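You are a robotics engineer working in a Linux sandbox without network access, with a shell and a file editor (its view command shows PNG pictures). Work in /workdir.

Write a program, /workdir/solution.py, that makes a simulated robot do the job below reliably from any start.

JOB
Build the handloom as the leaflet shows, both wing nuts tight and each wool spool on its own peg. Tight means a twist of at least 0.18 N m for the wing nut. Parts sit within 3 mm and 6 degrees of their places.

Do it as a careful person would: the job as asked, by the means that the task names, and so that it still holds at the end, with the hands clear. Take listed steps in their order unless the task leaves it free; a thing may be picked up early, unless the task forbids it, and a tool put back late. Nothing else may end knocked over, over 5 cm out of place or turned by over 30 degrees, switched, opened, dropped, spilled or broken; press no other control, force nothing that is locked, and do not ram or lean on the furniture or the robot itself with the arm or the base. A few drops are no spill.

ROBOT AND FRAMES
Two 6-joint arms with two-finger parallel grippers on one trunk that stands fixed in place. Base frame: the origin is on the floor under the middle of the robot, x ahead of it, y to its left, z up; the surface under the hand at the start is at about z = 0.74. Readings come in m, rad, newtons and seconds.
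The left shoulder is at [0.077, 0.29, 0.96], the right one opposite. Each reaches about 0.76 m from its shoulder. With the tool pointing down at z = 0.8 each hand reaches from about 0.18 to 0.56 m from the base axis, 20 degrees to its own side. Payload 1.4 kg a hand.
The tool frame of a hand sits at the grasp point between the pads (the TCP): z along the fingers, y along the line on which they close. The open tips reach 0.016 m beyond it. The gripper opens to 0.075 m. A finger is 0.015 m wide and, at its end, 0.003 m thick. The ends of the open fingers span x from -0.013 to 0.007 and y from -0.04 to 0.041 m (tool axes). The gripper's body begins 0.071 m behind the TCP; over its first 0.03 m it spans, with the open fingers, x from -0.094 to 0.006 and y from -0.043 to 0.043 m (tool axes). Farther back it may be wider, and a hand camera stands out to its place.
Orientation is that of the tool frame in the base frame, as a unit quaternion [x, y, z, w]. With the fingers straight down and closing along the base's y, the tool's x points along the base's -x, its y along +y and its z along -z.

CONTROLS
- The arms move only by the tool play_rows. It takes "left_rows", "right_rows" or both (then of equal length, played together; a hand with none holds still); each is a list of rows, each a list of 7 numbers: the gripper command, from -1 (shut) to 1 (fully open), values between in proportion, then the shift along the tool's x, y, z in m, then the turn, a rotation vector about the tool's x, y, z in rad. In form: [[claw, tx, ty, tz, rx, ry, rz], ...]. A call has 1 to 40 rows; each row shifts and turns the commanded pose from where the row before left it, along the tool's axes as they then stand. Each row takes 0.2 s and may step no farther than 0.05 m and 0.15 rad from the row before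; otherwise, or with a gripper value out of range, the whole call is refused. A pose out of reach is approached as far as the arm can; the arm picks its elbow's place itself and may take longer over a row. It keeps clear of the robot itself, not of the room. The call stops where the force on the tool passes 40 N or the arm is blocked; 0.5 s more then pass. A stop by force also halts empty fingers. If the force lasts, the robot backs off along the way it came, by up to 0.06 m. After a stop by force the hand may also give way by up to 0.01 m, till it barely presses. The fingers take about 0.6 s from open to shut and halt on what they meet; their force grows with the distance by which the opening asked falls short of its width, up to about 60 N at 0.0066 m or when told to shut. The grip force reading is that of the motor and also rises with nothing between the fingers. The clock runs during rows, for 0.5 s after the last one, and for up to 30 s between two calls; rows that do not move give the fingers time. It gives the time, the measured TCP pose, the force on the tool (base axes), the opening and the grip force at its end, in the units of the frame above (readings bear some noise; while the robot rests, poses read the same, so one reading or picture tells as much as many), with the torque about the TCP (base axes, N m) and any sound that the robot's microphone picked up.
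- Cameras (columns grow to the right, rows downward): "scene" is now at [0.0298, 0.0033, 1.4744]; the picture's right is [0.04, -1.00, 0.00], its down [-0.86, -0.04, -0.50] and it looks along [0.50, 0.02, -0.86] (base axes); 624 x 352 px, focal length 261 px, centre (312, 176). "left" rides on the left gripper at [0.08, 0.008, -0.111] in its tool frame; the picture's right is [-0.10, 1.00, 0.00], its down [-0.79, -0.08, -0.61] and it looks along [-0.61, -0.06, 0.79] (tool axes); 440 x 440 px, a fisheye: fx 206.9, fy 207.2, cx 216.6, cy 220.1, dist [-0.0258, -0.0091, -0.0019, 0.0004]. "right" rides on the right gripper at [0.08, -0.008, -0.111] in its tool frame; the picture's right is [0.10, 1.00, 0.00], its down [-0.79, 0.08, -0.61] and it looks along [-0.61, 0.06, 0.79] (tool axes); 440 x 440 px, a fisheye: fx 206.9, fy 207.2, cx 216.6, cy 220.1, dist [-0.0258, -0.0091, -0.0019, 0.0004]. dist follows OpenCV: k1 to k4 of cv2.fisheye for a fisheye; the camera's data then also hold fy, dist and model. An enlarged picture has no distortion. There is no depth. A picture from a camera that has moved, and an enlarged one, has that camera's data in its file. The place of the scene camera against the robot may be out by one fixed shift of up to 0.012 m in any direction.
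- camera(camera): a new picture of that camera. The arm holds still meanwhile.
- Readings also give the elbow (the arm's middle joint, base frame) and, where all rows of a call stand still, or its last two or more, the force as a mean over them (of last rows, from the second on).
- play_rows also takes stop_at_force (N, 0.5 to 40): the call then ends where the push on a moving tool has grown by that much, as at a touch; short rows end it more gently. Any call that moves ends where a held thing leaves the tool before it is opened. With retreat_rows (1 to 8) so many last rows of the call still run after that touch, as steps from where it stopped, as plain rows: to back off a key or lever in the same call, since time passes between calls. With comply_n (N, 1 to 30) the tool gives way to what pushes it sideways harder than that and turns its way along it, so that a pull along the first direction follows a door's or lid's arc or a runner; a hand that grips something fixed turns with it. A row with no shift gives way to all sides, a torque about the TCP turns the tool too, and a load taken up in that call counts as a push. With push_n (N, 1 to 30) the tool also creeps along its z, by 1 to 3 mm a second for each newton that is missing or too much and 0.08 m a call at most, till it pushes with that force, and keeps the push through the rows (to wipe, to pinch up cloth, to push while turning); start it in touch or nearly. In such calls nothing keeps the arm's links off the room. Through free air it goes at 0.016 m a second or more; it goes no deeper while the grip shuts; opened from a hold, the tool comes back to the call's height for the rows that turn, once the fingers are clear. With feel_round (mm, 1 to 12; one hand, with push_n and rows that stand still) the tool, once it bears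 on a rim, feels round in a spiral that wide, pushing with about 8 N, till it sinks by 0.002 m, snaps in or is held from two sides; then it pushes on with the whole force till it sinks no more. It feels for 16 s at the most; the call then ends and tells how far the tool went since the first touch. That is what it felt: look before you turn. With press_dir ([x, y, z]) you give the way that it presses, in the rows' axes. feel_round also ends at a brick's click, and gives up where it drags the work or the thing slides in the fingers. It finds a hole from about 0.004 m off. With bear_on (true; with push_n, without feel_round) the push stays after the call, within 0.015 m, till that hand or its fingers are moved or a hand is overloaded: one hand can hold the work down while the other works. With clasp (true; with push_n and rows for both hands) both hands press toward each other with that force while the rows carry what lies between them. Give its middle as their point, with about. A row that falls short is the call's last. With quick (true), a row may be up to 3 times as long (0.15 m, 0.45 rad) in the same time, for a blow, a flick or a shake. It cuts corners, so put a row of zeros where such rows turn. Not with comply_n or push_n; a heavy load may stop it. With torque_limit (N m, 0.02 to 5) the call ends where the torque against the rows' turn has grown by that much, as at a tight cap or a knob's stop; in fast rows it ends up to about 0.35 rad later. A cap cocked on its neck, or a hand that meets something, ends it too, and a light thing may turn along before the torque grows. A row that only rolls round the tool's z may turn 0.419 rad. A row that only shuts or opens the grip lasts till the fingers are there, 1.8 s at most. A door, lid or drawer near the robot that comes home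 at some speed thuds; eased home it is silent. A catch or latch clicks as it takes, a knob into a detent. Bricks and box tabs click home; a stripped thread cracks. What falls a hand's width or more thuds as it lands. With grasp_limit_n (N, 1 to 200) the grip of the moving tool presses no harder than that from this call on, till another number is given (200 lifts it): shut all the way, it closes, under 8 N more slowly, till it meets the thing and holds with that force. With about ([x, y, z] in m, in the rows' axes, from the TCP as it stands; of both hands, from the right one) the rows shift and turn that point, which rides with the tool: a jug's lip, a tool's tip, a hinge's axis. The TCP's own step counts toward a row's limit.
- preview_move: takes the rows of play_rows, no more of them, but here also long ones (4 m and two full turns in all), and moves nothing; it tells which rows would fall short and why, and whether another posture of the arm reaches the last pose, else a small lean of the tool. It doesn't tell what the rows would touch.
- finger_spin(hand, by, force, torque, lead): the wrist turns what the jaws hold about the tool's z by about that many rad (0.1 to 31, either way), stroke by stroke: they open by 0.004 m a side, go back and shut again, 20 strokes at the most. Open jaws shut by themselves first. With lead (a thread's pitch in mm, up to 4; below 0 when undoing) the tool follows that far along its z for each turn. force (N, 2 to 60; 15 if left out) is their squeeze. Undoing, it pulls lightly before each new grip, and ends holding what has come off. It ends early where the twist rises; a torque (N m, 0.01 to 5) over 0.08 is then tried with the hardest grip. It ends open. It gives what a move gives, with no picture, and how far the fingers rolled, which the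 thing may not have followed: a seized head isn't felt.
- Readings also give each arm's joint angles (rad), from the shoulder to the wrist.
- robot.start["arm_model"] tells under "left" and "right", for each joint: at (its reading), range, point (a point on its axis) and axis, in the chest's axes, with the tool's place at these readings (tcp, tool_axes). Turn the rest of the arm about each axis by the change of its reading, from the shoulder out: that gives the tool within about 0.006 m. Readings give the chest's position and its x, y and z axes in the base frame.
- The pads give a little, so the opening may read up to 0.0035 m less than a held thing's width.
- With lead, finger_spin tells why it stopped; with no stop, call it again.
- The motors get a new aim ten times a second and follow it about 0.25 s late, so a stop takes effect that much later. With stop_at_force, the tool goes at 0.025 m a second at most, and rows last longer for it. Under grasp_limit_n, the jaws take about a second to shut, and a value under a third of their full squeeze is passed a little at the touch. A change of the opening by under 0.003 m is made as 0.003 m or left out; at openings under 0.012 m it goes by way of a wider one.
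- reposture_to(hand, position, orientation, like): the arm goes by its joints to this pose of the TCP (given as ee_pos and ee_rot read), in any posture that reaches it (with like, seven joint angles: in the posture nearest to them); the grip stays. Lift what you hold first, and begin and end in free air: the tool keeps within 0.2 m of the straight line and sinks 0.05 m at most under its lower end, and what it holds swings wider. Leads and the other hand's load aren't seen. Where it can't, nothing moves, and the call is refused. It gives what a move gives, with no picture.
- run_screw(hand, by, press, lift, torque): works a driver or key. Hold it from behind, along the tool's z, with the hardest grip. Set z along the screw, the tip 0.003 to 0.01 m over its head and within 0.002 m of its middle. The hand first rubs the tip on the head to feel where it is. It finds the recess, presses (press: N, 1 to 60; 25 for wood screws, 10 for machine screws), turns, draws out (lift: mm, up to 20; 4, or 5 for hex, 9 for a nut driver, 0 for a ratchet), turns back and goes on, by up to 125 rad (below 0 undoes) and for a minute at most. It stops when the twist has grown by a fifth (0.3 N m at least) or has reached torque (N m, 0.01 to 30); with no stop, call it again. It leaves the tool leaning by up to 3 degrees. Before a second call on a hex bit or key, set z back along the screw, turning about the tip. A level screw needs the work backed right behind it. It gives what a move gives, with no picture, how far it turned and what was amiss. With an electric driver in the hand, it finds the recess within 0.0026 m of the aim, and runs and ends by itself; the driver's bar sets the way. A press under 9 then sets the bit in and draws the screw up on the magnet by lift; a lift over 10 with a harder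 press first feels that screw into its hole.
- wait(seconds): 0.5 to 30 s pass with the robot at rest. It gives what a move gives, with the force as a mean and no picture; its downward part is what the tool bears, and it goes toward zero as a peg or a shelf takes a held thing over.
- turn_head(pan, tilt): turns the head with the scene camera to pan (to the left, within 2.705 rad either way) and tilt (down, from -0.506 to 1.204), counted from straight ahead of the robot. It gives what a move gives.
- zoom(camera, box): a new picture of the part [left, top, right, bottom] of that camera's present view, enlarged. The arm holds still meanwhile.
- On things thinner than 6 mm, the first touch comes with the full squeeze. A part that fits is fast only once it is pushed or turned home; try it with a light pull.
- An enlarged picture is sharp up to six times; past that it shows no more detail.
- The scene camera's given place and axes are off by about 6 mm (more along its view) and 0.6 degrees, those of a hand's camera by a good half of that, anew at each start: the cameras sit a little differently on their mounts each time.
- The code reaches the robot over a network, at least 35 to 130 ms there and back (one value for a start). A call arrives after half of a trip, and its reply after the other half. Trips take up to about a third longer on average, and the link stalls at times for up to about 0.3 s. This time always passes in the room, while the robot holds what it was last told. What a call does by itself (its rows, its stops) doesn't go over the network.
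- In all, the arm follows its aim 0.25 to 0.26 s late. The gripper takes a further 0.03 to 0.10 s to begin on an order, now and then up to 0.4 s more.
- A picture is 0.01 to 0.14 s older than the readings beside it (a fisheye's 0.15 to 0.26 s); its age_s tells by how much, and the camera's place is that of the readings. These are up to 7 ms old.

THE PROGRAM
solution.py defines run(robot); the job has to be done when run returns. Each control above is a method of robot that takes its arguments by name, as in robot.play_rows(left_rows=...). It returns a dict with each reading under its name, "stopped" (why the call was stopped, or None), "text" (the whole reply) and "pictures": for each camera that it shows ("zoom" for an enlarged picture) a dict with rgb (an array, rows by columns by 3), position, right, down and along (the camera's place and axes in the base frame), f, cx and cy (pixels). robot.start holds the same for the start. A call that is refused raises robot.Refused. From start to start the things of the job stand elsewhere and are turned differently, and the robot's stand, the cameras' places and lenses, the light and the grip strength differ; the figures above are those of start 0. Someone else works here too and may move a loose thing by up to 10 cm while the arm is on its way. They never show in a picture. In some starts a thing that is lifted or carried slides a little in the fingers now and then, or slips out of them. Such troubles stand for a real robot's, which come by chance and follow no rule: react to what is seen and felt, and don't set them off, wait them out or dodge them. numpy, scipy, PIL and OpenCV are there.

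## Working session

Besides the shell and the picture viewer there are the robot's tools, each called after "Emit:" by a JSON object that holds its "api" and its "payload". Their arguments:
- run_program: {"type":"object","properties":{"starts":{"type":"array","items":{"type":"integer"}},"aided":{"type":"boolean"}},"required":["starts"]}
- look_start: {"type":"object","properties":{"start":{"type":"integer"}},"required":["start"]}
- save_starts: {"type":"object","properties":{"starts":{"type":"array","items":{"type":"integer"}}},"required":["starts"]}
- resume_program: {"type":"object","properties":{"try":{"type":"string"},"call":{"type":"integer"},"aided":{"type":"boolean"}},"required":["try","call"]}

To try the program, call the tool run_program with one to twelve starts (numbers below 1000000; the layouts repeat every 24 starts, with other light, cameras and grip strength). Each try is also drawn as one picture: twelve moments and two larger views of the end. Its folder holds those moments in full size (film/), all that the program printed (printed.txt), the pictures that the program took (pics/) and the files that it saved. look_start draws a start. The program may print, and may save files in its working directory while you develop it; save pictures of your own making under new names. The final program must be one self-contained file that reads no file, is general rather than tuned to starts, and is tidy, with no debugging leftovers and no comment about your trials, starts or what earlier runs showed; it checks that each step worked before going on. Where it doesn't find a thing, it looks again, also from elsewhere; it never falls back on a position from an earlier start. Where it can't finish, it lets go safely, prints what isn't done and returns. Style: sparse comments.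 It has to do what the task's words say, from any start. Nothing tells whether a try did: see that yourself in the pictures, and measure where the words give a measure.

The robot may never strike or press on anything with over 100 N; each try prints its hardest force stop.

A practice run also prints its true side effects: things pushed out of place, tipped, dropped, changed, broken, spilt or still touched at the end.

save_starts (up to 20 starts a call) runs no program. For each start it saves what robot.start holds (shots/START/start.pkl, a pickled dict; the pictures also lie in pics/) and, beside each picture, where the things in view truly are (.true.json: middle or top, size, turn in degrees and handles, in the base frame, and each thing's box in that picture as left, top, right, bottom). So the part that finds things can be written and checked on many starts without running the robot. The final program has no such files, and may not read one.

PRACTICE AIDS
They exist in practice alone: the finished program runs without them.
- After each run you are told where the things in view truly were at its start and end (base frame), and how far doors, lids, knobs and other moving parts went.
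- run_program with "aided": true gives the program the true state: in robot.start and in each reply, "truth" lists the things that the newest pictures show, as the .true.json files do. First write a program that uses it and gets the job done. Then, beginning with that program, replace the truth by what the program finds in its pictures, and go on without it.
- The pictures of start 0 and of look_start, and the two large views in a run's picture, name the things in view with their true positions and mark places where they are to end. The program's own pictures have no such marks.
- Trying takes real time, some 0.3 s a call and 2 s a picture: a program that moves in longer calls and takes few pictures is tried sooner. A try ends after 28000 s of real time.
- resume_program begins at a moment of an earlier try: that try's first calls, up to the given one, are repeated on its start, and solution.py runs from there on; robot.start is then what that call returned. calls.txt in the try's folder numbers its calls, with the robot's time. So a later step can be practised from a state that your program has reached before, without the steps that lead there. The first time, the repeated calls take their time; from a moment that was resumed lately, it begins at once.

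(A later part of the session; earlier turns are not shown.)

```bash
cd /workdir; cat src/c_vision*
```

```text
# ---------------------------------------------------------------- pictures and model fitting

class Node:
    """A frame in the world model; it may carry a shape and ride on another node."""

    def __init__(self, name, T, shape=None, parent=None):
        self.name, self.shape, self.parent = name, shape, parent
        self.T, self.points, self.match = T, 0.0, 0.0

    @property
    def T(self):
        return self.local if self.parent is None else self.parent.T @ self.local

    @T.setter
    def T(self, T):
        self.local = T if self.parent is None else inv(self.parent.T) @ T

    def ride(self, parent):
        T = self.T
        self.parent = parent
        self.T = T

    def chain(self):
        return [self] + (self.parent.chain() if self.parent else [])

    @property
    def p(self):
        return self.T[:3, 3]


def camera_pose(pic):
    axes = np.c_[pic["right"], pic["down"], pic["along"]]
    return pose(pic["position"], Rotation.from_matrix(axes).as_matrix())


class View:
    """A picture, taken from the node `eye`."""

    def __init__(self, pic, eye):
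        self.eye = eye
        self.rgb = np.asarray(pic["rgb"], np.float32)
        self.f = np.array([pic["f"], pic.get("fy", pic["f"])])
        self.c = np.array([pic["cx"], pic["cy"]]) - 0.5
        self.dist = pic.get("dist")
        self.size = np.array(self.rgb.shape[1::-1])
        self.maps = {}

    def project(self, P):
        C = apply(inv(self.eye.T), P)
        if self.dist is None:
            return C[..., :2] / np.maximum(C[..., 2:], 1e-3) * self.f + self.c
        r = np.linalg.norm(C[..., :2], axis=-1, keepdims=True) + 1e-12
        a = np.arctan2(r, C[..., 2:])
        a2 = np.minimum(a, 1.3) ** 2
        return C[..., :2] / r * a * np.polyval(np.r_[self.dist[::-1], 1], a2) * self.f + self.c

    def slope(self, P):
        """Pixels and their derivative by the points' places."""
        uv = self.project(P)
        return uv, np.stack([self.project(P + e * 1e-5) - uv for e in np.eye(3)], -1) * 1e5

    def ray(self, uv):
        xy = (np.asarray(uv, float) - self.c) / self.f
        if self.dist is not None:
            r = np.linalg.norm(xy, axis=-1, keepdims=True) + 1e-12
            a = r
            for _ in range(6):
                a = r / np.polyval(np.r_[self.dist[::-1], 1], a * a)
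            xy = xy / r * np.tan(a)
        return np.concatenate([xy, np.ones_like(xy[..., :1])], -1) @ self.eye.T[:3, :3].T

    def on_level(self, uv, z):
        d = self.ray(uv)
        return self.eye.p + d * (z - self.eye.p[2]) / d[..., 2:]

    def inside(self, uv, margin=4):
        ok = ((uv > margin) & (uv < self.size - 1 - margin)).all(-1)
        if self.dist is not None:
            ok &= np.linalg.norm(uv - self.size / 2, axis=-1) < self.size[0] / 2 - 6 - margin
        return ok

    def sample(self, uv, image=None):
        uv = np.asarray(uv, np.float32)
        flat = uv.reshape(-1, 2)
        grid = np.resize(flat, ((len(flat) + 999) // 1000, 1000, 2))
        out = cv2.remap(self.rgb if image is None else image, grid, None, cv2.INTER_LINEAR,
                        borderMode=cv2.BORDER_REPLICATE)
        return out.reshape(grid.shape[0] * 1000, -1)[:len(flat)].reshape(uv.shape[:-1] + (-1,))

    def edge_map(self, slack):
        """Edge strength for eight directions, spread over `slack` pixels."""
        if slack not in self.maps:
            img = cv2.GaussianBlur(self.rgb, (0, 0), 0.9)
            level = img.mean(2) + 40
            gx, gy = (cv2.Sobel(img, cv2.CV_32F, a, 1 - a) / 8 for a in (1, 0))
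            disc = cv2.getStructuringElement(cv2.MORPH_ELLIPSE, (2 * slack + 1,) * 2)
            layers = []
            for a in np.arange(8) * np.pi / 8:
                c, s = np.float32(np.cos(a)), np.float32(np.sin(a))
                g = np.linalg.norm(gx * c + gy * s, axis=2) - 1.5 * np.linalg.norm(gy * c - gx * s, axis=2)
                g = np.tanh(np.maximum(g / level - 0.015, 0) / 0.08)
                layers.append(cv2.GaussianBlur(cv2.dilate(g, disc), (0, 0), 0.5 * slack + 0.5))
            self.maps[slack] = np.array(layers)
        return self.maps[slack]


def overhead(views, low, high):
    """The views redrawn as one that looks straight down from their place, at 1 mm a pixel between two corners."""
    eye = views[0].eye
    rows, columns = np.rint((np.array(high) - low) / MM).astype(int)
    cy, cx = (high - eye.p[:2]) / MM
    down = Node("overhead", pose(eye.p, -np.eye(3)[[1, 0, 2]]), parent=eye)
    top = View({"rgb": np.zeros((rows, columns, 3)), "f": (eye.p[2] - FLOOR) / MM, "cx": cx, "cy": cy}, down)
    P = top.on_level(np.stack(np.meshgrid(np.arange(columns), np.arange(rows)), -1), FLOOR)
    top.rgb = views[0].sample(views[0].project(P))
    for view in views[1:]:
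        uv = view.project(P)
        inside = view.inside(uv, 1)
        top.rgb[inside] = view.sample(uv[inside])
    return top


def silhouette(view, nodes):
    mask = np.zeros(view.rgb.shape[:2], np.uint8)
    for node in nodes:
        for solid in node.shape.solids:
            uv = view.project(apply(node.T, solid)).clip(-5000, 5000)
            cv2.fillConvexPoly(mask, cv2.convexHull(np.rint(uv).astype(np.int32)), 1)
    return mask


def outline(view, nodes, blockers=(), spacing=4.0):
    """The visible edge points of nodes: per node, local points, tangents and weights."""
    out = []
    eye = view.eye.p
    backs = {node: inv(node.T) for node in (*nodes, *blockers)}
    blockers = [n for n in blockers if n.shape.distance(apply(backs[n], [eye])) > n.shape.grow + 3 * MM]
    for node in nodes:
        s, T = node.shape, node.T
        sight = apply(backs[node], eye) - s.P
        sight /= np.linalg.norm(sight, axis=1, keepdims=True)
        f1, f2 = (sight * s.N1).sum(1), (sight * s.N2).sum(1)
        contour = (f1 * f2 < 0) & ~s.hollow
        i = np.flatnonzero(contour | ((s.sharp | s.rim) & (np.minimum(f1, f2) > 0.05)))
        uv = view.project(apply(T, s.P[i]))
        length = np.linalg.norm(view.project(apply(T, s.P[i] + s.T[i])) - uv, axis=1)
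        i = i[view.inside(uv) & (s.rank[i] < length / spacing)]
        P = apply(T, s.P[i] + np.where(s.rim[i, None], 1e-3, 3e-4) * (s.N1[i] + s.N2[i] + sight[i]))
        for other in {node, *blockers}:
            if len(i):
                back = backs[other]
                seen = ~other.shape.hides(apply(back, eye), apply(back, P), other.shape.grow * (other is not node))
                i, P = i[seen], P[seen]
        if len(i):
            out.append((node, s.P[i], s.T[i], np.where(contour[i] | s.rim[i], 1.0, 0.5)))
    return out


def image_edges(view, P, T):
    uv, J = view.slope(P)
    t = np.einsum("nij,nj->ni", J, T)
    t /= np.linalg.norm(t, axis=1, keepdims=True) + 1e-12
    return uv, J, t, t[:, ::-1] * [-1, 1]


def nearest_edge(view, uv, t, n, reach):
    """Offset along n, in pixels, of the best edge within reach, and how clear it is."""
    s = np.arange(-int(reach) - 3, int(reach) + 4)
    at = uv[:, None, None] + s[:, None, None] * n[:, None, None] + np.array([-1.5, 0, 1.5])[:, None] * t[:, None, None]
    line = view.sample(at).mean(2)
    g = np.linalg.norm(line[:, 2:] - line[:, :-2], axis=2) / 2
    lo, mid, hi = g[:, :-2], g[:, 1:-1], g[:, 2:]
    clear = np.tanh(np.maximum(mid / (line[:, 2:-2].mean(2) + 40) - 0.015, 0) / 0.1)
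    at = s[2:-2] + 0.5 * (hi - lo) / np.maximum(2 * mid - lo - hi, 1e-6)
    merit = ((mid >= lo) & (mid > hi)) * clear * np.exp(-0.5 * np.minimum(abs(at) / (0.7 * reach), 9) ** 2)
    pick = np.arange(len(uv)), merit.argmax(1)
    found = merit[pick] > 0.03
    return np.where(found, at[pick], 0), found * clear[pick]


def spread(xy, z, tilt, yaw):
    """Standard deviations of a pose: mm and degrees."""
    return np.array([xy * MM, xy * MM, z * MM, tilt * DEG, tilt * DEG, yaw * DEG])


def fit(views, nodes, free, blockers=(), reaches=(5, 3, 2, 1.5), trust=None):
    """Move the `free` nodes (node: deviations, or a 6 x k basis) till the nodes' edges lie on the pictures'.

    Each node seen gets the number of its visible edge points and the share that match; gives the free ones' covariances.
    """
    order = sorted(free, key=lambda n: len(n.chain()))
    basis = [np.diag(free[n]) if np.ndim(free[n]) == 1 else free[n] for n in order]
    ends = np.cumsum([0] + [b.shape[1] for b in basis])
    x = np.zeros(ends[-1])
    H = np.eye(len(x))
    for node in nodes:
        node.points = node.match = 0.0
    for turn, reach in enumerate(reaches):
        if turn in (0, 2):
            seen = [(v, *o) for v in views for o in outline(v, nodes, blockers)]
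        if not seen:
            break
        rows, gaps, weights, owners = [], [], [], []
        for view, node, P, T, w in seen:
            P = apply(node.T, P)
            uv, J, t, n = image_edges(view, P, T @ node.T[:3, :3].T)
            gap, clear = nearest_edge(view, uv, t, n, reach)
            g = np.einsum("ni,nij->nj", n, J)
            A = np.zeros((len(P), len(x)))
            for k, other in enumerate(order):
                sign = (other in node.chain()) - (other in view.eye.chain())
                if sign:
                    A[:, ends[k]:ends[k + 1]] = sign * np.c_[g, np.cross(P - other.p, g)] @ basis[k]
            floor = (trust or {}).get(node, 0.15 * MM) * np.linalg.norm(g, axis=1)
            rows.append(A)
            gaps.append(gap)
            weights.append(w * clear / (0.4 ** 2 + floor ** 2) / 3)
            owners.append((node, w, clear, np.maximum(1.2, 2.5 * floor)))
        A, gap, w = np.vstack(rows), np.concatenate(gaps), np.concatenate(weights)
        dx = np.zeros_like(x)
        for scale in (reach, reach, 0.6 * reach, 0.4 * reach, 0.4 * reach):
            ww = w / (1 + ((gap - A @ dx) / scale) ** 2) ** 2
            H = A.T @ (A * ww[:, None]) + np.eye(len(x))
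            dx = np.linalg.solve(H, A.T @ (ww * gap) - x)
        x += dx
        for k, node in enumerate(order):
            node.T = moved(node.T, basis[k] @ dx[ends[k]:ends[k + 1]])
        sums = {}
        left = np.split(abs(gap - A @ dx), np.cumsum([len(g) for g in gaps])[:-1])
        for (node, w, clear, near), r in zip(owners, left):
            sums[node] = sums.get(node, 0) + np.array([w.sum(), w[(r < near) & (clear > 0.15)].sum()])
        for node, (points, good) in sums.items():
            node.points, node.match = points, good / points
    cov = np.linalg.inv(H)
    return {node: b @ cov[i:j, i:j] @ b.T for node, b, i, j in zip(order, basis, ends, ends[1:])}


def agreement(nodes):
    return sum(n.points * n.match for n in nodes) / (sum(n.points for n in nodes) + 10)


def freedom(frame, node, sizes):
    """A basis for the node's motion along and about the axes of a frame, in mm and degrees."""
    R, arm = frame[:3, :3], node.p - frame[:3, 3]
    return np.block([[R * MM, -skew(arm) @ R * DEG], [0 * R, R * DEG]]) * sizes


def sweep(view, nodes, mover, steps, blockers=(), slack=2, about=None, most=350):
    """Try the steps (n x 6) on `mover`, about a point; score how well the nodes' edges meet the picture's."""
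    seen = outline(view, nodes, blockers)
    if not seen:
        return np.zeros(len(steps))
    P = np.vstack([apply(node.T, P) for node, P, _, _ in seen])
    T = np.vstack([T @ node.T[:3, :3].T for node, _, T, _ in seen])
    w = np.concatenate([o[3] for o in seen])
    pick = np.unique(np.linspace(0, len(P) - 1, most).astype(int))
    P, T, w = P[pick], T[pick], w[pick]
    uv, J, _, n = image_edges(view, P, T)
    arm = P - (mover.p if about is None else about)
    J = np.concatenate([J, np.cross(arm[:, None], J)], 2) * (-1 if mover in view.eye.chain() else 1)
    at = np.rint(uv + (steps @ J.reshape(-1, 6).T).reshape(len(steps), -1, 2)).astype(int).clip(0, view.size - 1)
    layer = np.rint(np.arctan2(n[:, 1], n[:, 0]) * 8 / np.pi).astype(int) % 8
    return view.edge_map(slack)[layer, at[..., 1], at[..., 0]] @ w / w.sum()


def grid(*axes):
    return np.stack(np.meshgrid(*axes, indexing="ij"), -1).reshape(-1, len(axes))


def span(half, step):
    n = int(round(half / step))
    return np.arange(-n, n + 1) * step


def hunt(views, node, poses, frame, tries, blockers, toll=0.004):
    """Try a node at some poses, each with small steps along and about a frame's axes (mm, degrees); keep the best."""
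    found = []
    for node.T in poses:
        steps = tries @ freedom(frame, node, 1).T
        score = np.mean([sweep(v, [node], node, steps, blockers, 3 if v.dist is None else 1) for v in views], 0)
        score -= toll * np.linalg.norm(tries, axis=1)
        found.append((score.max(), moved(node.T, steps[score.argmax()])))
    node.T = max(found, key=lambda f: f[0])[1]
```

```bash
cd /workdir; cat src/d_arm* src/e_plan*
```

```text
# ---------------------------------------------------------------- the arms

JOINTS = [0, 1, 3, 4, 5, 6]
LEVEL = np.array([0, 0, np.pi / 2, 0, np.pi / 2, 0])
FRICTION = np.array([0.005, 0.011, 0.007, 0.008, 0.0055, 0.006])
LIMIT = np.array([0.14, 0.14, 0.14, 0.045, 0.14, 0.14])
FULL_GAP, THIN, EMPTY = 0.075, 0.006, 0.001
PAD = np.array([0.4, 0, 8.5]) * MM
DOWN = pose(R=np.diag([-1.0, 1.0, -1.0]))


class Chain:
    """Kinematics of one arm, with a running estimate of how the true tool lies off the joint readings."""

    def __init__(self, model, chest, shell):
        self.shell, self.bulges = shell, np.vstack([shape.corners for shape in shell]).T
        self.zero, self.points = np.array(model["at"])[JOINTS], np.array(model["point"])[JOINTS] + chest
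        self.axes = np.array(model["axis"])[JOINTS]
        self.axes /= np.linalg.norm(self.axes, axis=1, keepdims=True)
        self.low, self.high = np.array(model["range"])[JOINTS].T + [LIMIT, -LIMIT]
        self.tip = pose(model["tcp"] + chest, Rotation.from_matrix(np.transpose(model["tool_axes"])).as_matrix())
        _, tip, self.points, axes = self.unfold(LEVEL)
        self.zero, self.axes, self.tip = LEVEL, np.rint(axes), pose(tip[:3, 3], np.rint(tip[:3, :3]))
        self.points[:, 1] = self.tip[1, 3] = self.points[0, 1]
        self.shoulder = np.r_[self.points[0, :2], self.points[1, 2]]
        self.wrist = np.r_[self.points[4, :2], self.points[5, 2]]
        self.mean = np.zeros(42)
        self.cov, self.travel = np.eye(42), 0.0

    def unfold(self, q):
        """Each link's motion from the zero posture, the tool's pose, and the joints' places and axes."""
        links, points, axes = [pose(np.zeros(np.shape(q)[:-1] + (3,)))], [], []
        for j, (point, axis) in enumerate(zip(self.points, self.axes)):
            points.append(links[-1][..., :3, :3] @ point + links[-1][..., :3, 3])
            axes.append(links[-1][..., :3, :3] @ axis)
            links.append(links[-1] @ turned(axis, q[..., j] - self.zero[j], point))
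        return links[1:], links[-1] @ self.tip, np.stack(points, -2), np.stack(axes, -2)

    def jacobian(self, q):
        _, T, points, axes = self.unfold(q)
        return np.concatenate([np.cross(axes, T[..., None, :3, 3] - points), axes], -1).swapaxes(-1, -2)

    def joints(self, T):
        """The elbow-up posture for a tool pose as read, and the room in rad that it leaves to the nearest limit."""
        G = T @ inv(self.tip)
        W = G[..., :3, :3] @ self.wrist + G[..., :3, 3] - self.shoulder
        swing = np.arctan2(W[..., 1], W[..., 0])
        M = rot(np.multiply.outer(-swing, EZ)) @ G[..., :3, :3]
        dip = np.arctan2(-M[..., 2, 0], M[..., 0, 0])
        dip = wrap(dip - 1) + 1
        upper, fore = self.points[2] - self.points[1], self.points[3] - self.points[2]
        a, b, last = upper[2], np.hypot(fore[0], fore[2]), self.wrist[0] - self.points[3, 0]
        x = np.hypot(W[..., 0], W[..., 1]) - (self.points[1] - self.shoulder)[0] - last * np.cos(dip)
        z = W[..., 2] + last * np.sin(dip)
        span = np.hypot(x, z)
        lean = np.arctan2(x, z) - np.arccos(np.clip((a * a + span ** 2 - b * b) / (2 * a * span), -1, 1))
        droop = np.arctan2(a * np.cos(lean) - z, x - a * np.sin(lean)) + np.arctan2(fore[2], fore[0])
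        q = LEVEL + np.stack([swing * self.axes[0, 2], lean, droop - lean, dip - droop,
                              np.arcsin(np.clip(M[..., 1, 0], -1, 1)) * self.axes[4, 2],
                              np.arctan2(-M[..., 1, 2], M[..., 1, 1]) * self.axes[5, 0]], -1)
        room = np.minimum(q - self.low, self.high - q)
        room = np.minimum(room, room * LIMIT.max() / LIMIT).min(-1)
        return q, np.minimum(room, 18 * np.minimum(a + b - span - 0.007, self.standoff(T)))

    def standoff(self, T):
        """How far the hand, as read, stays from where the robot halts it to keep it off its own stand."""
        x, y, z = np.moveaxis(T[..., :3, :3] @ self.bulges + T[..., :3, 3:], -2, 0)
        return np.max([x - 0.167, abs(y) - 0.432, z - 0.9], 0).min(-1)

    def features(self, q):
        """The tool's pose as read, and how each unknown of the error model shifts and turns it."""
        _, T, points, axes = self.unfold(q)
        p, R = T[..., :3, 3], T[..., :3, :3]
        J = np.concatenate([np.cross(axes, p[..., None, :] - points), axes], -1).swapaxes(-1, -2)
        masses = ((1.4, (points[..., 1, :] + points[..., 2, :]) / 2, 1), (1.0, (points[..., 2, :] + points[..., 3, :]) / 2, 2),
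                  (0.45, points[..., 4, :], 3), (0.4, points[..., 5, :], 4), (0.6, p + R @ [-0.04, 0, -0.1], 5))
        load = sum(9.81 * m * (np.arange(6) <= j) * (axes * np.cross(EZ, at[..., None, :] - points)).sum(-1)
                   for m, at, j in masses)
        world, mount = np.zeros_like(J) + np.eye(6), np.zeros_like(J)
        world[..., :3, 3:] = -skew(p - [0.3, 0, 0.8])
        mount[..., :3, :3] = mount[..., 3:, 3:] = R
        by_joint = (np.full(6, 0.03), load * [0.005, 0.005, 0.005, 0.02, 0.02, 0.02], np.tanh(load / 0.05) * 0.005,
                    (q - [0.4, 0.5, 1.4, 0.8, 1.57, 0]) * 0.008)
        return T, np.concatenate([J * k[..., None, :] for k in by_joint]
                                 + [world * spread(12, 5, 0.3, 0.7), mount * spread(1, 1, 0.25, 0.25),
                                    J * 0.002 + np.diag(spread(0.3, 0.3, 0, 0))], -1)

    def tool_at(self, q):
        T, F = self.features(q)
        return moved(T, F @ self.mean)

    def solve(self, T, rounds=4):
        """Joint readings that bring the true tool to T, and their room."""
        q, room = self.joints(T)
        for _ in range(rounds):
            q, room = self.joints(moved(T, -self.features(q)[1] @ self.mean))
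        return q, room

    def forget(self):
        """The last six unknowns hold only near one posture."""
        keep = np.r_[np.ones(36), np.full(6, np.exp(-0.1 - self.travel / 0.5))]
        self.travel = 0.0
        self.mean *= keep
        self.cov = self.cov * np.outer(keep, keep) + np.diag(1 - keep ** 2 + 1e-5)

    def doubt(self, q):
        F = self.features(q)[1]
        return np.linalg.cholesky(F @ self.cov @ F.T)

    def learn(self, q, T, cov):
        """Take in that the tool was seen at T, with this covariance left."""
        read, F = self.features(q)
        before = F @ self.cov @ F.T
        gain = self.cov @ F.T @ np.linalg.inv(before)
        self.mean += gain @ (between(read, T) - F @ self.mean)
        self.cov += gain @ (cov - before) @ gain.T


class Setback(Exception):
    """A step did not go as planned."""


class Missing(Setback):
    """A part is not where it should be."""


class Arm(Chain):
    def __init__(self, robot, side):
        start = robot.start
        self.robot, self.side, self.out = robot, side, 1 if side == "left" else -1
        super().__init__(start["arm_model"][side], np.array(start["chest position"]), hand(self.out))
        self.q = np.array(start["arm_model"][side]["at"])[JOINTS]
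        self.gap, self.twist = start[side + "_finger_gap"], 0.0
        self.claw, self.parked, self.toured = 1.0, False, False
        self.held = self.anchor = self.bound = None
        self.aim, self.lag, self.rising = self.unfold(self.q)[1], np.outer([-1, 1], FRICTION), np.ones(6, bool)
        self.home = pose((0.12, 0.6 * self.out, 1.0), yaw=1.2 * self.out) @ DOWN
        self.tool = Node("tool", self.aim)
        self.eye = Node("camera", camera_pose(start["pictures"][side]), parent=self.tool)
        self.body = [Node("arm", T, shape, self.tool) for shape, T, _ in self.pieces(self.q, self.gap)]
        self.tips = self.body[:2]

    def hand_pieces(self, T, gap):
        """The hand's solids at tool poses T: shape, poses and the margin to keep round each."""
        jaws = {side: T @ pose(np.multiply.outer(side * np.minimum(gap, FULL_GAP) / 2, EY)) for side in (1, -1)}
        return ([(FINGERS[side][k], jaws[side], 3 * k * MM) for k in (0, 1) for side in jaws]
                + [(shape, T, 3 * MM) for shape in self.shell])

    def pieces(self, q, gap):
        links = [(shape, link @ pose(self.shoulder), 8 * MM) for shape, link in zip(LINKS, self.unfold(q)[0][1:])]
        return self.hand_pieces(self.tool_at(q), gap) + links

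    def update(self, q):
        self.travel += norm(q - self.q)
        self.q = q
        self.tool.T = self.tool_at(q)
        for node, (_, T, _) in zip(self.body, self.pieces(q, self.gap)):
            node.T = T

    def read(self, reply):
        self.gap, self.twist = reply[self.side + "_finger_gap"], reply[self.side + "_moment"][2]
        T = pose(reply[self.side + "_ee_pos"], Rotation.from_quat(reply[self.side + "_ee_rot"]).as_matrix())
        self.update(self.joints(T)[0])
        return reply["stopped"] or ("out of reach" if "out of reach" in reply["text"] else None)

    def go_home(self):
        turn = Rotation.from_matrix(self.home[:3, :3]).as_quat()
        self.read(self.robot.reposture_to(hand=self.side, position=self.home[:3, 3].tolist(), orientation=turn.tolist()))
        self.aim, self.parked = self.home, True

    def play(self, aims, **options):
        """Send the tool through poses, given as the arm reads them; gives the reason if it was stopped."""
        rows = []
        for T in aims:
            d = between(self.aim, T)
            n = int(max(norm(d[:3]) / 0.045, norm(d[3:]) / 0.14)) + 1
            for stop in moved(self.aim, np.linspace(0, d, n + 1)[1:]):
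                step = inv(self.aim) @ stop
                shift, turn = step[:3, 3].round(4), rotvec(step[:3, :3]).round(3)
                rows.append([self.claw] + shift.tolist() + turn.tolist())
                self.aim = self.aim @ pose(shift, rot(turn))
        for first in range(0, len(rows), 40):
            why = self.read(self.robot.play_rows(**{self.side + "_rows": rows[first:first + 40]}, **options))
            if why:
                self.aim = self.unfold(self.q)[1]
                return why
        return None

    def follow(self, path):
        """Take the joints through postures, each one's aim running ahead by the lag that its friction causes."""
        last, lead, aims = self.q, self.joints(self.aim)[0] - self.q, []
        for before, q in zip([self.q] + list(path), path):
            going = abs(q - last) > 0.0015
            self.rising = np.where(going, q > last, self.rising)
            ahead = np.where(going, np.where(self.rising, self.lag[1], self.lag[0]), lead)
            if abs(ahead - lead).max() > 0.004:
                aims.append(before + ahead)
            last, lead = np.where(going, q, last), ahead
            aims.append(q + lead)
        aims = np.clip(aims + aims[-1:] * 2, self.low - LIMIT + 0.005, self.high + LIMIT - 0.005)
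        why = self.play(list(self.unfold(aims)[1]))
        if why or abs(self.q - path[-1]).max() > 0.2:
            raise Setback("the %s arm fell short: %s" % (self.side, why))
        if self.held and self.gap < EMPTY:
            raise Setback("the %s has slipped out" % self.held.name)

    def arrive(self, path):
        """Follow a path that ends in free air, and learn the joints' lag from where they stop."""
        self.follow(path)
        miss = 0.55 * (path[-1] - self.q).clip(-0.02, 0.02)
        self.lag += np.where([~self.rising, self.rising], miss, 0.5 * miss)

    def steps(self, a, b, step):
        """Postures from a to b that move the tool by no more than a step each."""
        T = self.unfold(np.linspace(a, b, 9))[1]
        d = between(T[:-1], T[1:])
        most = max(np.linalg.norm(d[:, :3], axis=1).max() / step, np.linalg.norm(d[:, 3:], axis=1).max() / 0.1)
        return list(np.linspace(a, b, int(8 * most) + 2)[1:])

    def postures(self, poses):
        Q, room = self.solve(poses)
        if room.min() < -0.1:
            raise Setback("out of the %s arm's reach" % self.side)
        return list(Q)

    def line(self, A, B, step):
        """Postures that take the true tool straight from A to B."""
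        d = between(A, B)
        n = int(max(norm(d[:3]) / step, norm(d[3:]) / min(8 * step, 0.1))) + 1
        return self.postures(moved(A, np.linspace(0, d, n + 1)[1:]))

    def glide(self, T, step):
        self.follow(self.line(self.tool.T, T, step))

    def approach(self, T, back):
        """Come to T from `back` away with a run-up in every joint, which makes the stop repeatable."""
        start = pose(back) @ T
        Q = np.array([self.solve(start)[0]] + self.line(start, T, 0.0026))
        way = np.where(Q[-1] - Q[0] < -0.003, -1, 1)
        spare = 0.007 * np.clip(np.linspace(1, -0.6, len(Q)), 0, 1)[:, None]
        Q = Q[-1] - way * np.maximum(way * (Q[-1] - Q), spare)
        self.arrive(self.line(self.tool.T, start, 0.008)[:-1] + [Q[0]] * 2 + list(Q[1:]))

    def jaws(self, gap, rows=2, **options):
        self.claw = float(np.clip(2 * gap / FULL_GAP - 1, -1, 1))
        self.play([self.aim] * rows, **options)

    def unclamp(self, gap):
        """Stop pressing, then open the fingers."""
        self.play([self.unfold(self.q + self.lag.mean(0))[1]])
        self.jaws(gap)

    def pictures(self, *foci):
        """A view from the hand's camera, and an enlarged one round each set of points."""
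        views = [View(self.robot.camera(camera=self.side)["pictures"][self.side], self.eye)]
        for focus in foci:
            uv = views[0].project(focus).clip(40, 400)
            half = np.clip(np.ptp(uv, axis=0).max() / 2 + 10, 45, 120)
            middle = ((uv.min(0) + uv.max(0)) / 2).clip(25 + half, 415 - half)
            frame = np.r_[middle - half, middle + half].astype(int).tolist()
            views.append(View(self.robot.zoom(camera=self.side, box=frame)["pictures"]["zoom"], self.eye))
        return views


# ---------------------------------------------------------------- clearance, paths and grasps

BACK_OFF, SPARE = 0.055, 0.012


def clearances(pieces, obstacles, cap):
    """Distances, up to cap, by posture, piece and obstacle."""
    out = np.full((len(pieces[0][1]), len(pieces), len(obstacles)), cap)
    backs = inv(np.array([node.T for node in obstacles]))
    middles, halves = (np.array([getattr(node.shape, key) for node in obstacles]) for key in ("middle", "half"))
    for i, (shape, T, margin) in enumerate(pieces):
        rel = backs[:, None] @ T
        at = rel[..., :3, :3] @ shape.middle + rel[..., :3, 3] - middles[:, None]
        near = (abs(at) - abs(rel[..., :3, :3]) @ shape.half - halves[:, None]).max(-1) < cap + margin
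        for j in np.flatnonzero(near.any(1)):
            for rows in np.array_split(np.flatnonzero(near[j]), near[j].sum() // 60 + 1):
                P = shape.skin @ rel[j, rows, :3, :3].swapaxes(1, 2) + rel[j, rows, None, :3, 3]
                close = (abs(P - middles[j]) < halves[j] + cap + margin).all(-1)
                d = np.full(close.shape, cap + margin)
                d[close] = obstacles[j].shape.distance(P[close])
                out[rows, i, j] = np.minimum(d.min(1) - margin, cap)
    return out


def clearance(arm, Q, obstacles, gap=None):
    pieces = arm.pieces(Q, gap or arm.gap)
    if arm.held:
        pieces.append((arm.held.shape, arm.tool_at(Q) @ arm.held.local, 0.0))
    return np.minimum(clearances(pieces, obstacles, 0.025).min((1, 2)), arm.standoff(arm.unfold(Q)[1]) + 0.007)


def way_out(arm, q, obstacles, gap=None):
    """Postures from q straight out into air so free that the fingers can go to a new gap there."""
    ways = []
    for way in (1,) if arm.held else (0, 1):
        Q, room = arm.solve(backed(arm.tool_at(q), way, np.arange(0, 0.22, 0.005)[:, None]))
        free = [clearance(arm, Q, obstacles, g) for g in (np.linspace(arm.gap, gap, 3) if gap else [None])]
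        end = np.argmax((np.min(free, 0) > 0.016) | (room < min(room[0], 0) - 0.03))
        along = free[0][:end + 1]
        ways.append((along.min() + 0.3 * along.mean() + 0.3 * np.min(free, 0)[end], [q] + list(Q[1:end + 1])))
    return max(ways, key=lambda w: w[0])[1]


def route(arm, goal, obstacles):
    """Postures from the arm's to goal with free straight ways between them."""
    ends = np.array([arm.q, goal])
    tools = arm.tool_at(ends)
    spare = clearance(arm, ends, obstacles)

    def free(Q):
        away = np.linalg.norm(arm.tool_at(Q)[:, None, :3, 3] - tools[:, :3, 3], axis=2)
        need = np.minimum(0.02, (spare - 0.3 * abs(spare) - MM + 0.12 * away).min(1))
        return clearance(arm, Q, obstacles) > need

    rng = np.random.default_rng(0)
    ladders = np.vstack([backed(T, way, np.array([[0.04], [0.09], [0.15], [0.24]])) for T in tools for way in (0, 1)])
    for count in (0, 30, 100, 250):
        share = rng.uniform(-0.3, 1.3, (4 * count, 1)).clip(0, 1)
        T = arm.tool_at(ends[0] + share * (ends[1] - ends[0]) + rng.normal(0, count / 1000, (4 * count, 6)))
        shift = rng.normal(0, 0.02 + count / 4000, (4 * count, 3)) + rng.uniform(0, 1, (4 * count, 1)) * [-0.04, 0, 0.2]
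        Q, room = arm.solve(np.vstack([ladders, pose(shift) @ T]))
        Q = np.vstack([Q[room > 0][:count + 16], arm.joints(arm.home)[0]])
        Q = np.vstack([ends, Q[free(Q)]])
        low = np.maximum(1.02 - arm.tool_at(Q)[:, 2, 3], 0)
        length = np.linalg.norm((Q[:, None] - Q) * [1, 1, 1, 0.6, 0.5, 0.3], axis=2) + 0.08
        cost = length * (1 + (count > 0) * 8 * (low[:, None] + low))
        checked = set()
        for _ in range(60 + count):
            total, before = dijkstra(cost, indices=1, return_predecessors=True)
            if not np.isfinite(total[0]):
                break
            path = [0]
            while path[-1] != 1:
                path.append(before[path[-1]])
            for a, b in zip(path, path[1:]):
                if (a, b) not in checked and not free(np.linspace(Q[a], Q[b], int(length[a, b] / 0.025) + 2)[1:-1]).all():
                    cost[a, b] = cost[b, a] = np.inf
                    break
                checked.add((a, b))
            else:
                return Q[path]
    raise Setback("no free way for the %s arm" % arm.side)


def backed(T, way, distance):
    """Tool poses drawn back along the fingers (way 0), upward (1) or between the two."""
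    d = way * EZ - (1 - way) * T[..., :3, 2]
    return pose(d / np.linalg.norm(d, axis=-1, keepdims=True) * distance) @ T


class Grasps:
    """Tool poses in a part's frame, before and after the pads have squared it, with its width and a cost."""

    def __init__(self, shape, T, width, cost, square=None, gap=None):
        self.shape, self.T, self.width, self.cost = shape, T, width, cost
        self.square, self.gap = (T, width + SPARE) if square is None else (square, gap)

    def only(self, rows):
        return Grasps(self.shape, self.T[rows], self.width[rows], self.cost[rows], self.square[rows], self.gap[rows])

    def squared(self):
        return Grasps(self.shape, self.square, self.width, self.cost)

    def askew(self, tip, twist):
        """The same grasps with the hand tipped and twisted either way about the pads."""
        turns = [np.cross(EZ, self.T[:, :3, 1]) * a + EZ * b for a, b in itertools.product({tip, -tip}, {twist, -twist})]
        T = np.vstack([moved(self.T @ pose(PAD), np.c_[0 * turn, turn]) for turn in turns]) @ pose(-PAD)
        rest = self.width, self.cost + 10 * tip + 12 * twist ** 2, self.T, self.gap + 0.012 * max(tip, twist)
        return Grasps(self.shape, T, *(np.concatenate([x] * len(turns)) for x in rest))


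def rate(arm, grasps, places, height, obstacles):
    """Costs, by place and grasp, of taking or leaving a part that goes straight up or down by height; and the ways in."""
    tools = (places[:, None] @ grasps.T).reshape(-1, 4, 4)
    widths, gaps = np.tile(grasps.width, len(places)), np.tile(grasps.gap, len(places))

    def toll(alive, T, opening):
        cost = np.full(len(tools), np.inf)
        rows = np.flatnonzero(alive)
        if len(rows):
            Q, room = arm.solve(T[rows].reshape(-1, 4, 4), 2)
            room = room.reshape(len(rows), -1).min(1)
            Q, rows, room = Q.reshape(len(rows), -1, 6)[room > 0], rows[room > 0], room[room > 0]
        if len(rows):
            d = clearances(arm.pieces(Q.reshape(-1, 6), np.repeat(opening[rows], Q.shape[1])), obstacles, 0.012)
            d = d.reshape(len(rows), Q.shape[1], -1).min(1)
            crowd = ((1 - d / 0.012) ** 4).sum(1)
            cost[rows] = np.where(d.min(1) > 1.2 * MM, 2 * np.maximum(1 - room / 0.3, 0) ** 2 + 2 * crowd, np.inf)
        return cost

    def backing(T, way):
        return np.stack([backed(T, way, BACK_OFF * k) for k in (0, 0.3, 0.65, 1)], 1)

    def fouls(way):
        """Whether the open hand meets the part itself; one that lies is only approached along the fingers."""
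        pieces = arm.hand_pieces(backing(grasps.T, way).reshape(-1, 4, 4), np.repeat(grasps.gap, 4))
        d = clearances(pieces, [Node("part", np.eye(4), grasps.shape)], 0.002)
        return ((d.reshape(len(grasps.T), -1).min(1) < 1.2 * MM) | (way * (places[:, 2, 2, None] < 0.5) > 0)).ravel()

    rises = np.linspace(0, height, int(height / 0.02) + 2)
    alive = (tools[:, 2, 2] < -0.2) & (abs(tools[:, 2, 1]) < 0.75)
    alive &= (arm.joints(tools)[1] > -0.15) & (arm.joints(raised(tools, height))[1] > -0.15)
    alive = np.isfinite(toll(alive, tools[:, None], gaps))
    shut = toll(alive, raised(tools[:, None], rises), widths)
    ways = np.array([toll(np.isfinite(shut) & ~fouls(way), backing(tools, way), gaps) + 0.1 * way for way in (0, 1)])
    return ((shut + ways.min(0)) / 2).reshape(len(places), -1), ways.argmin(0).reshape(len(places), -1)
```

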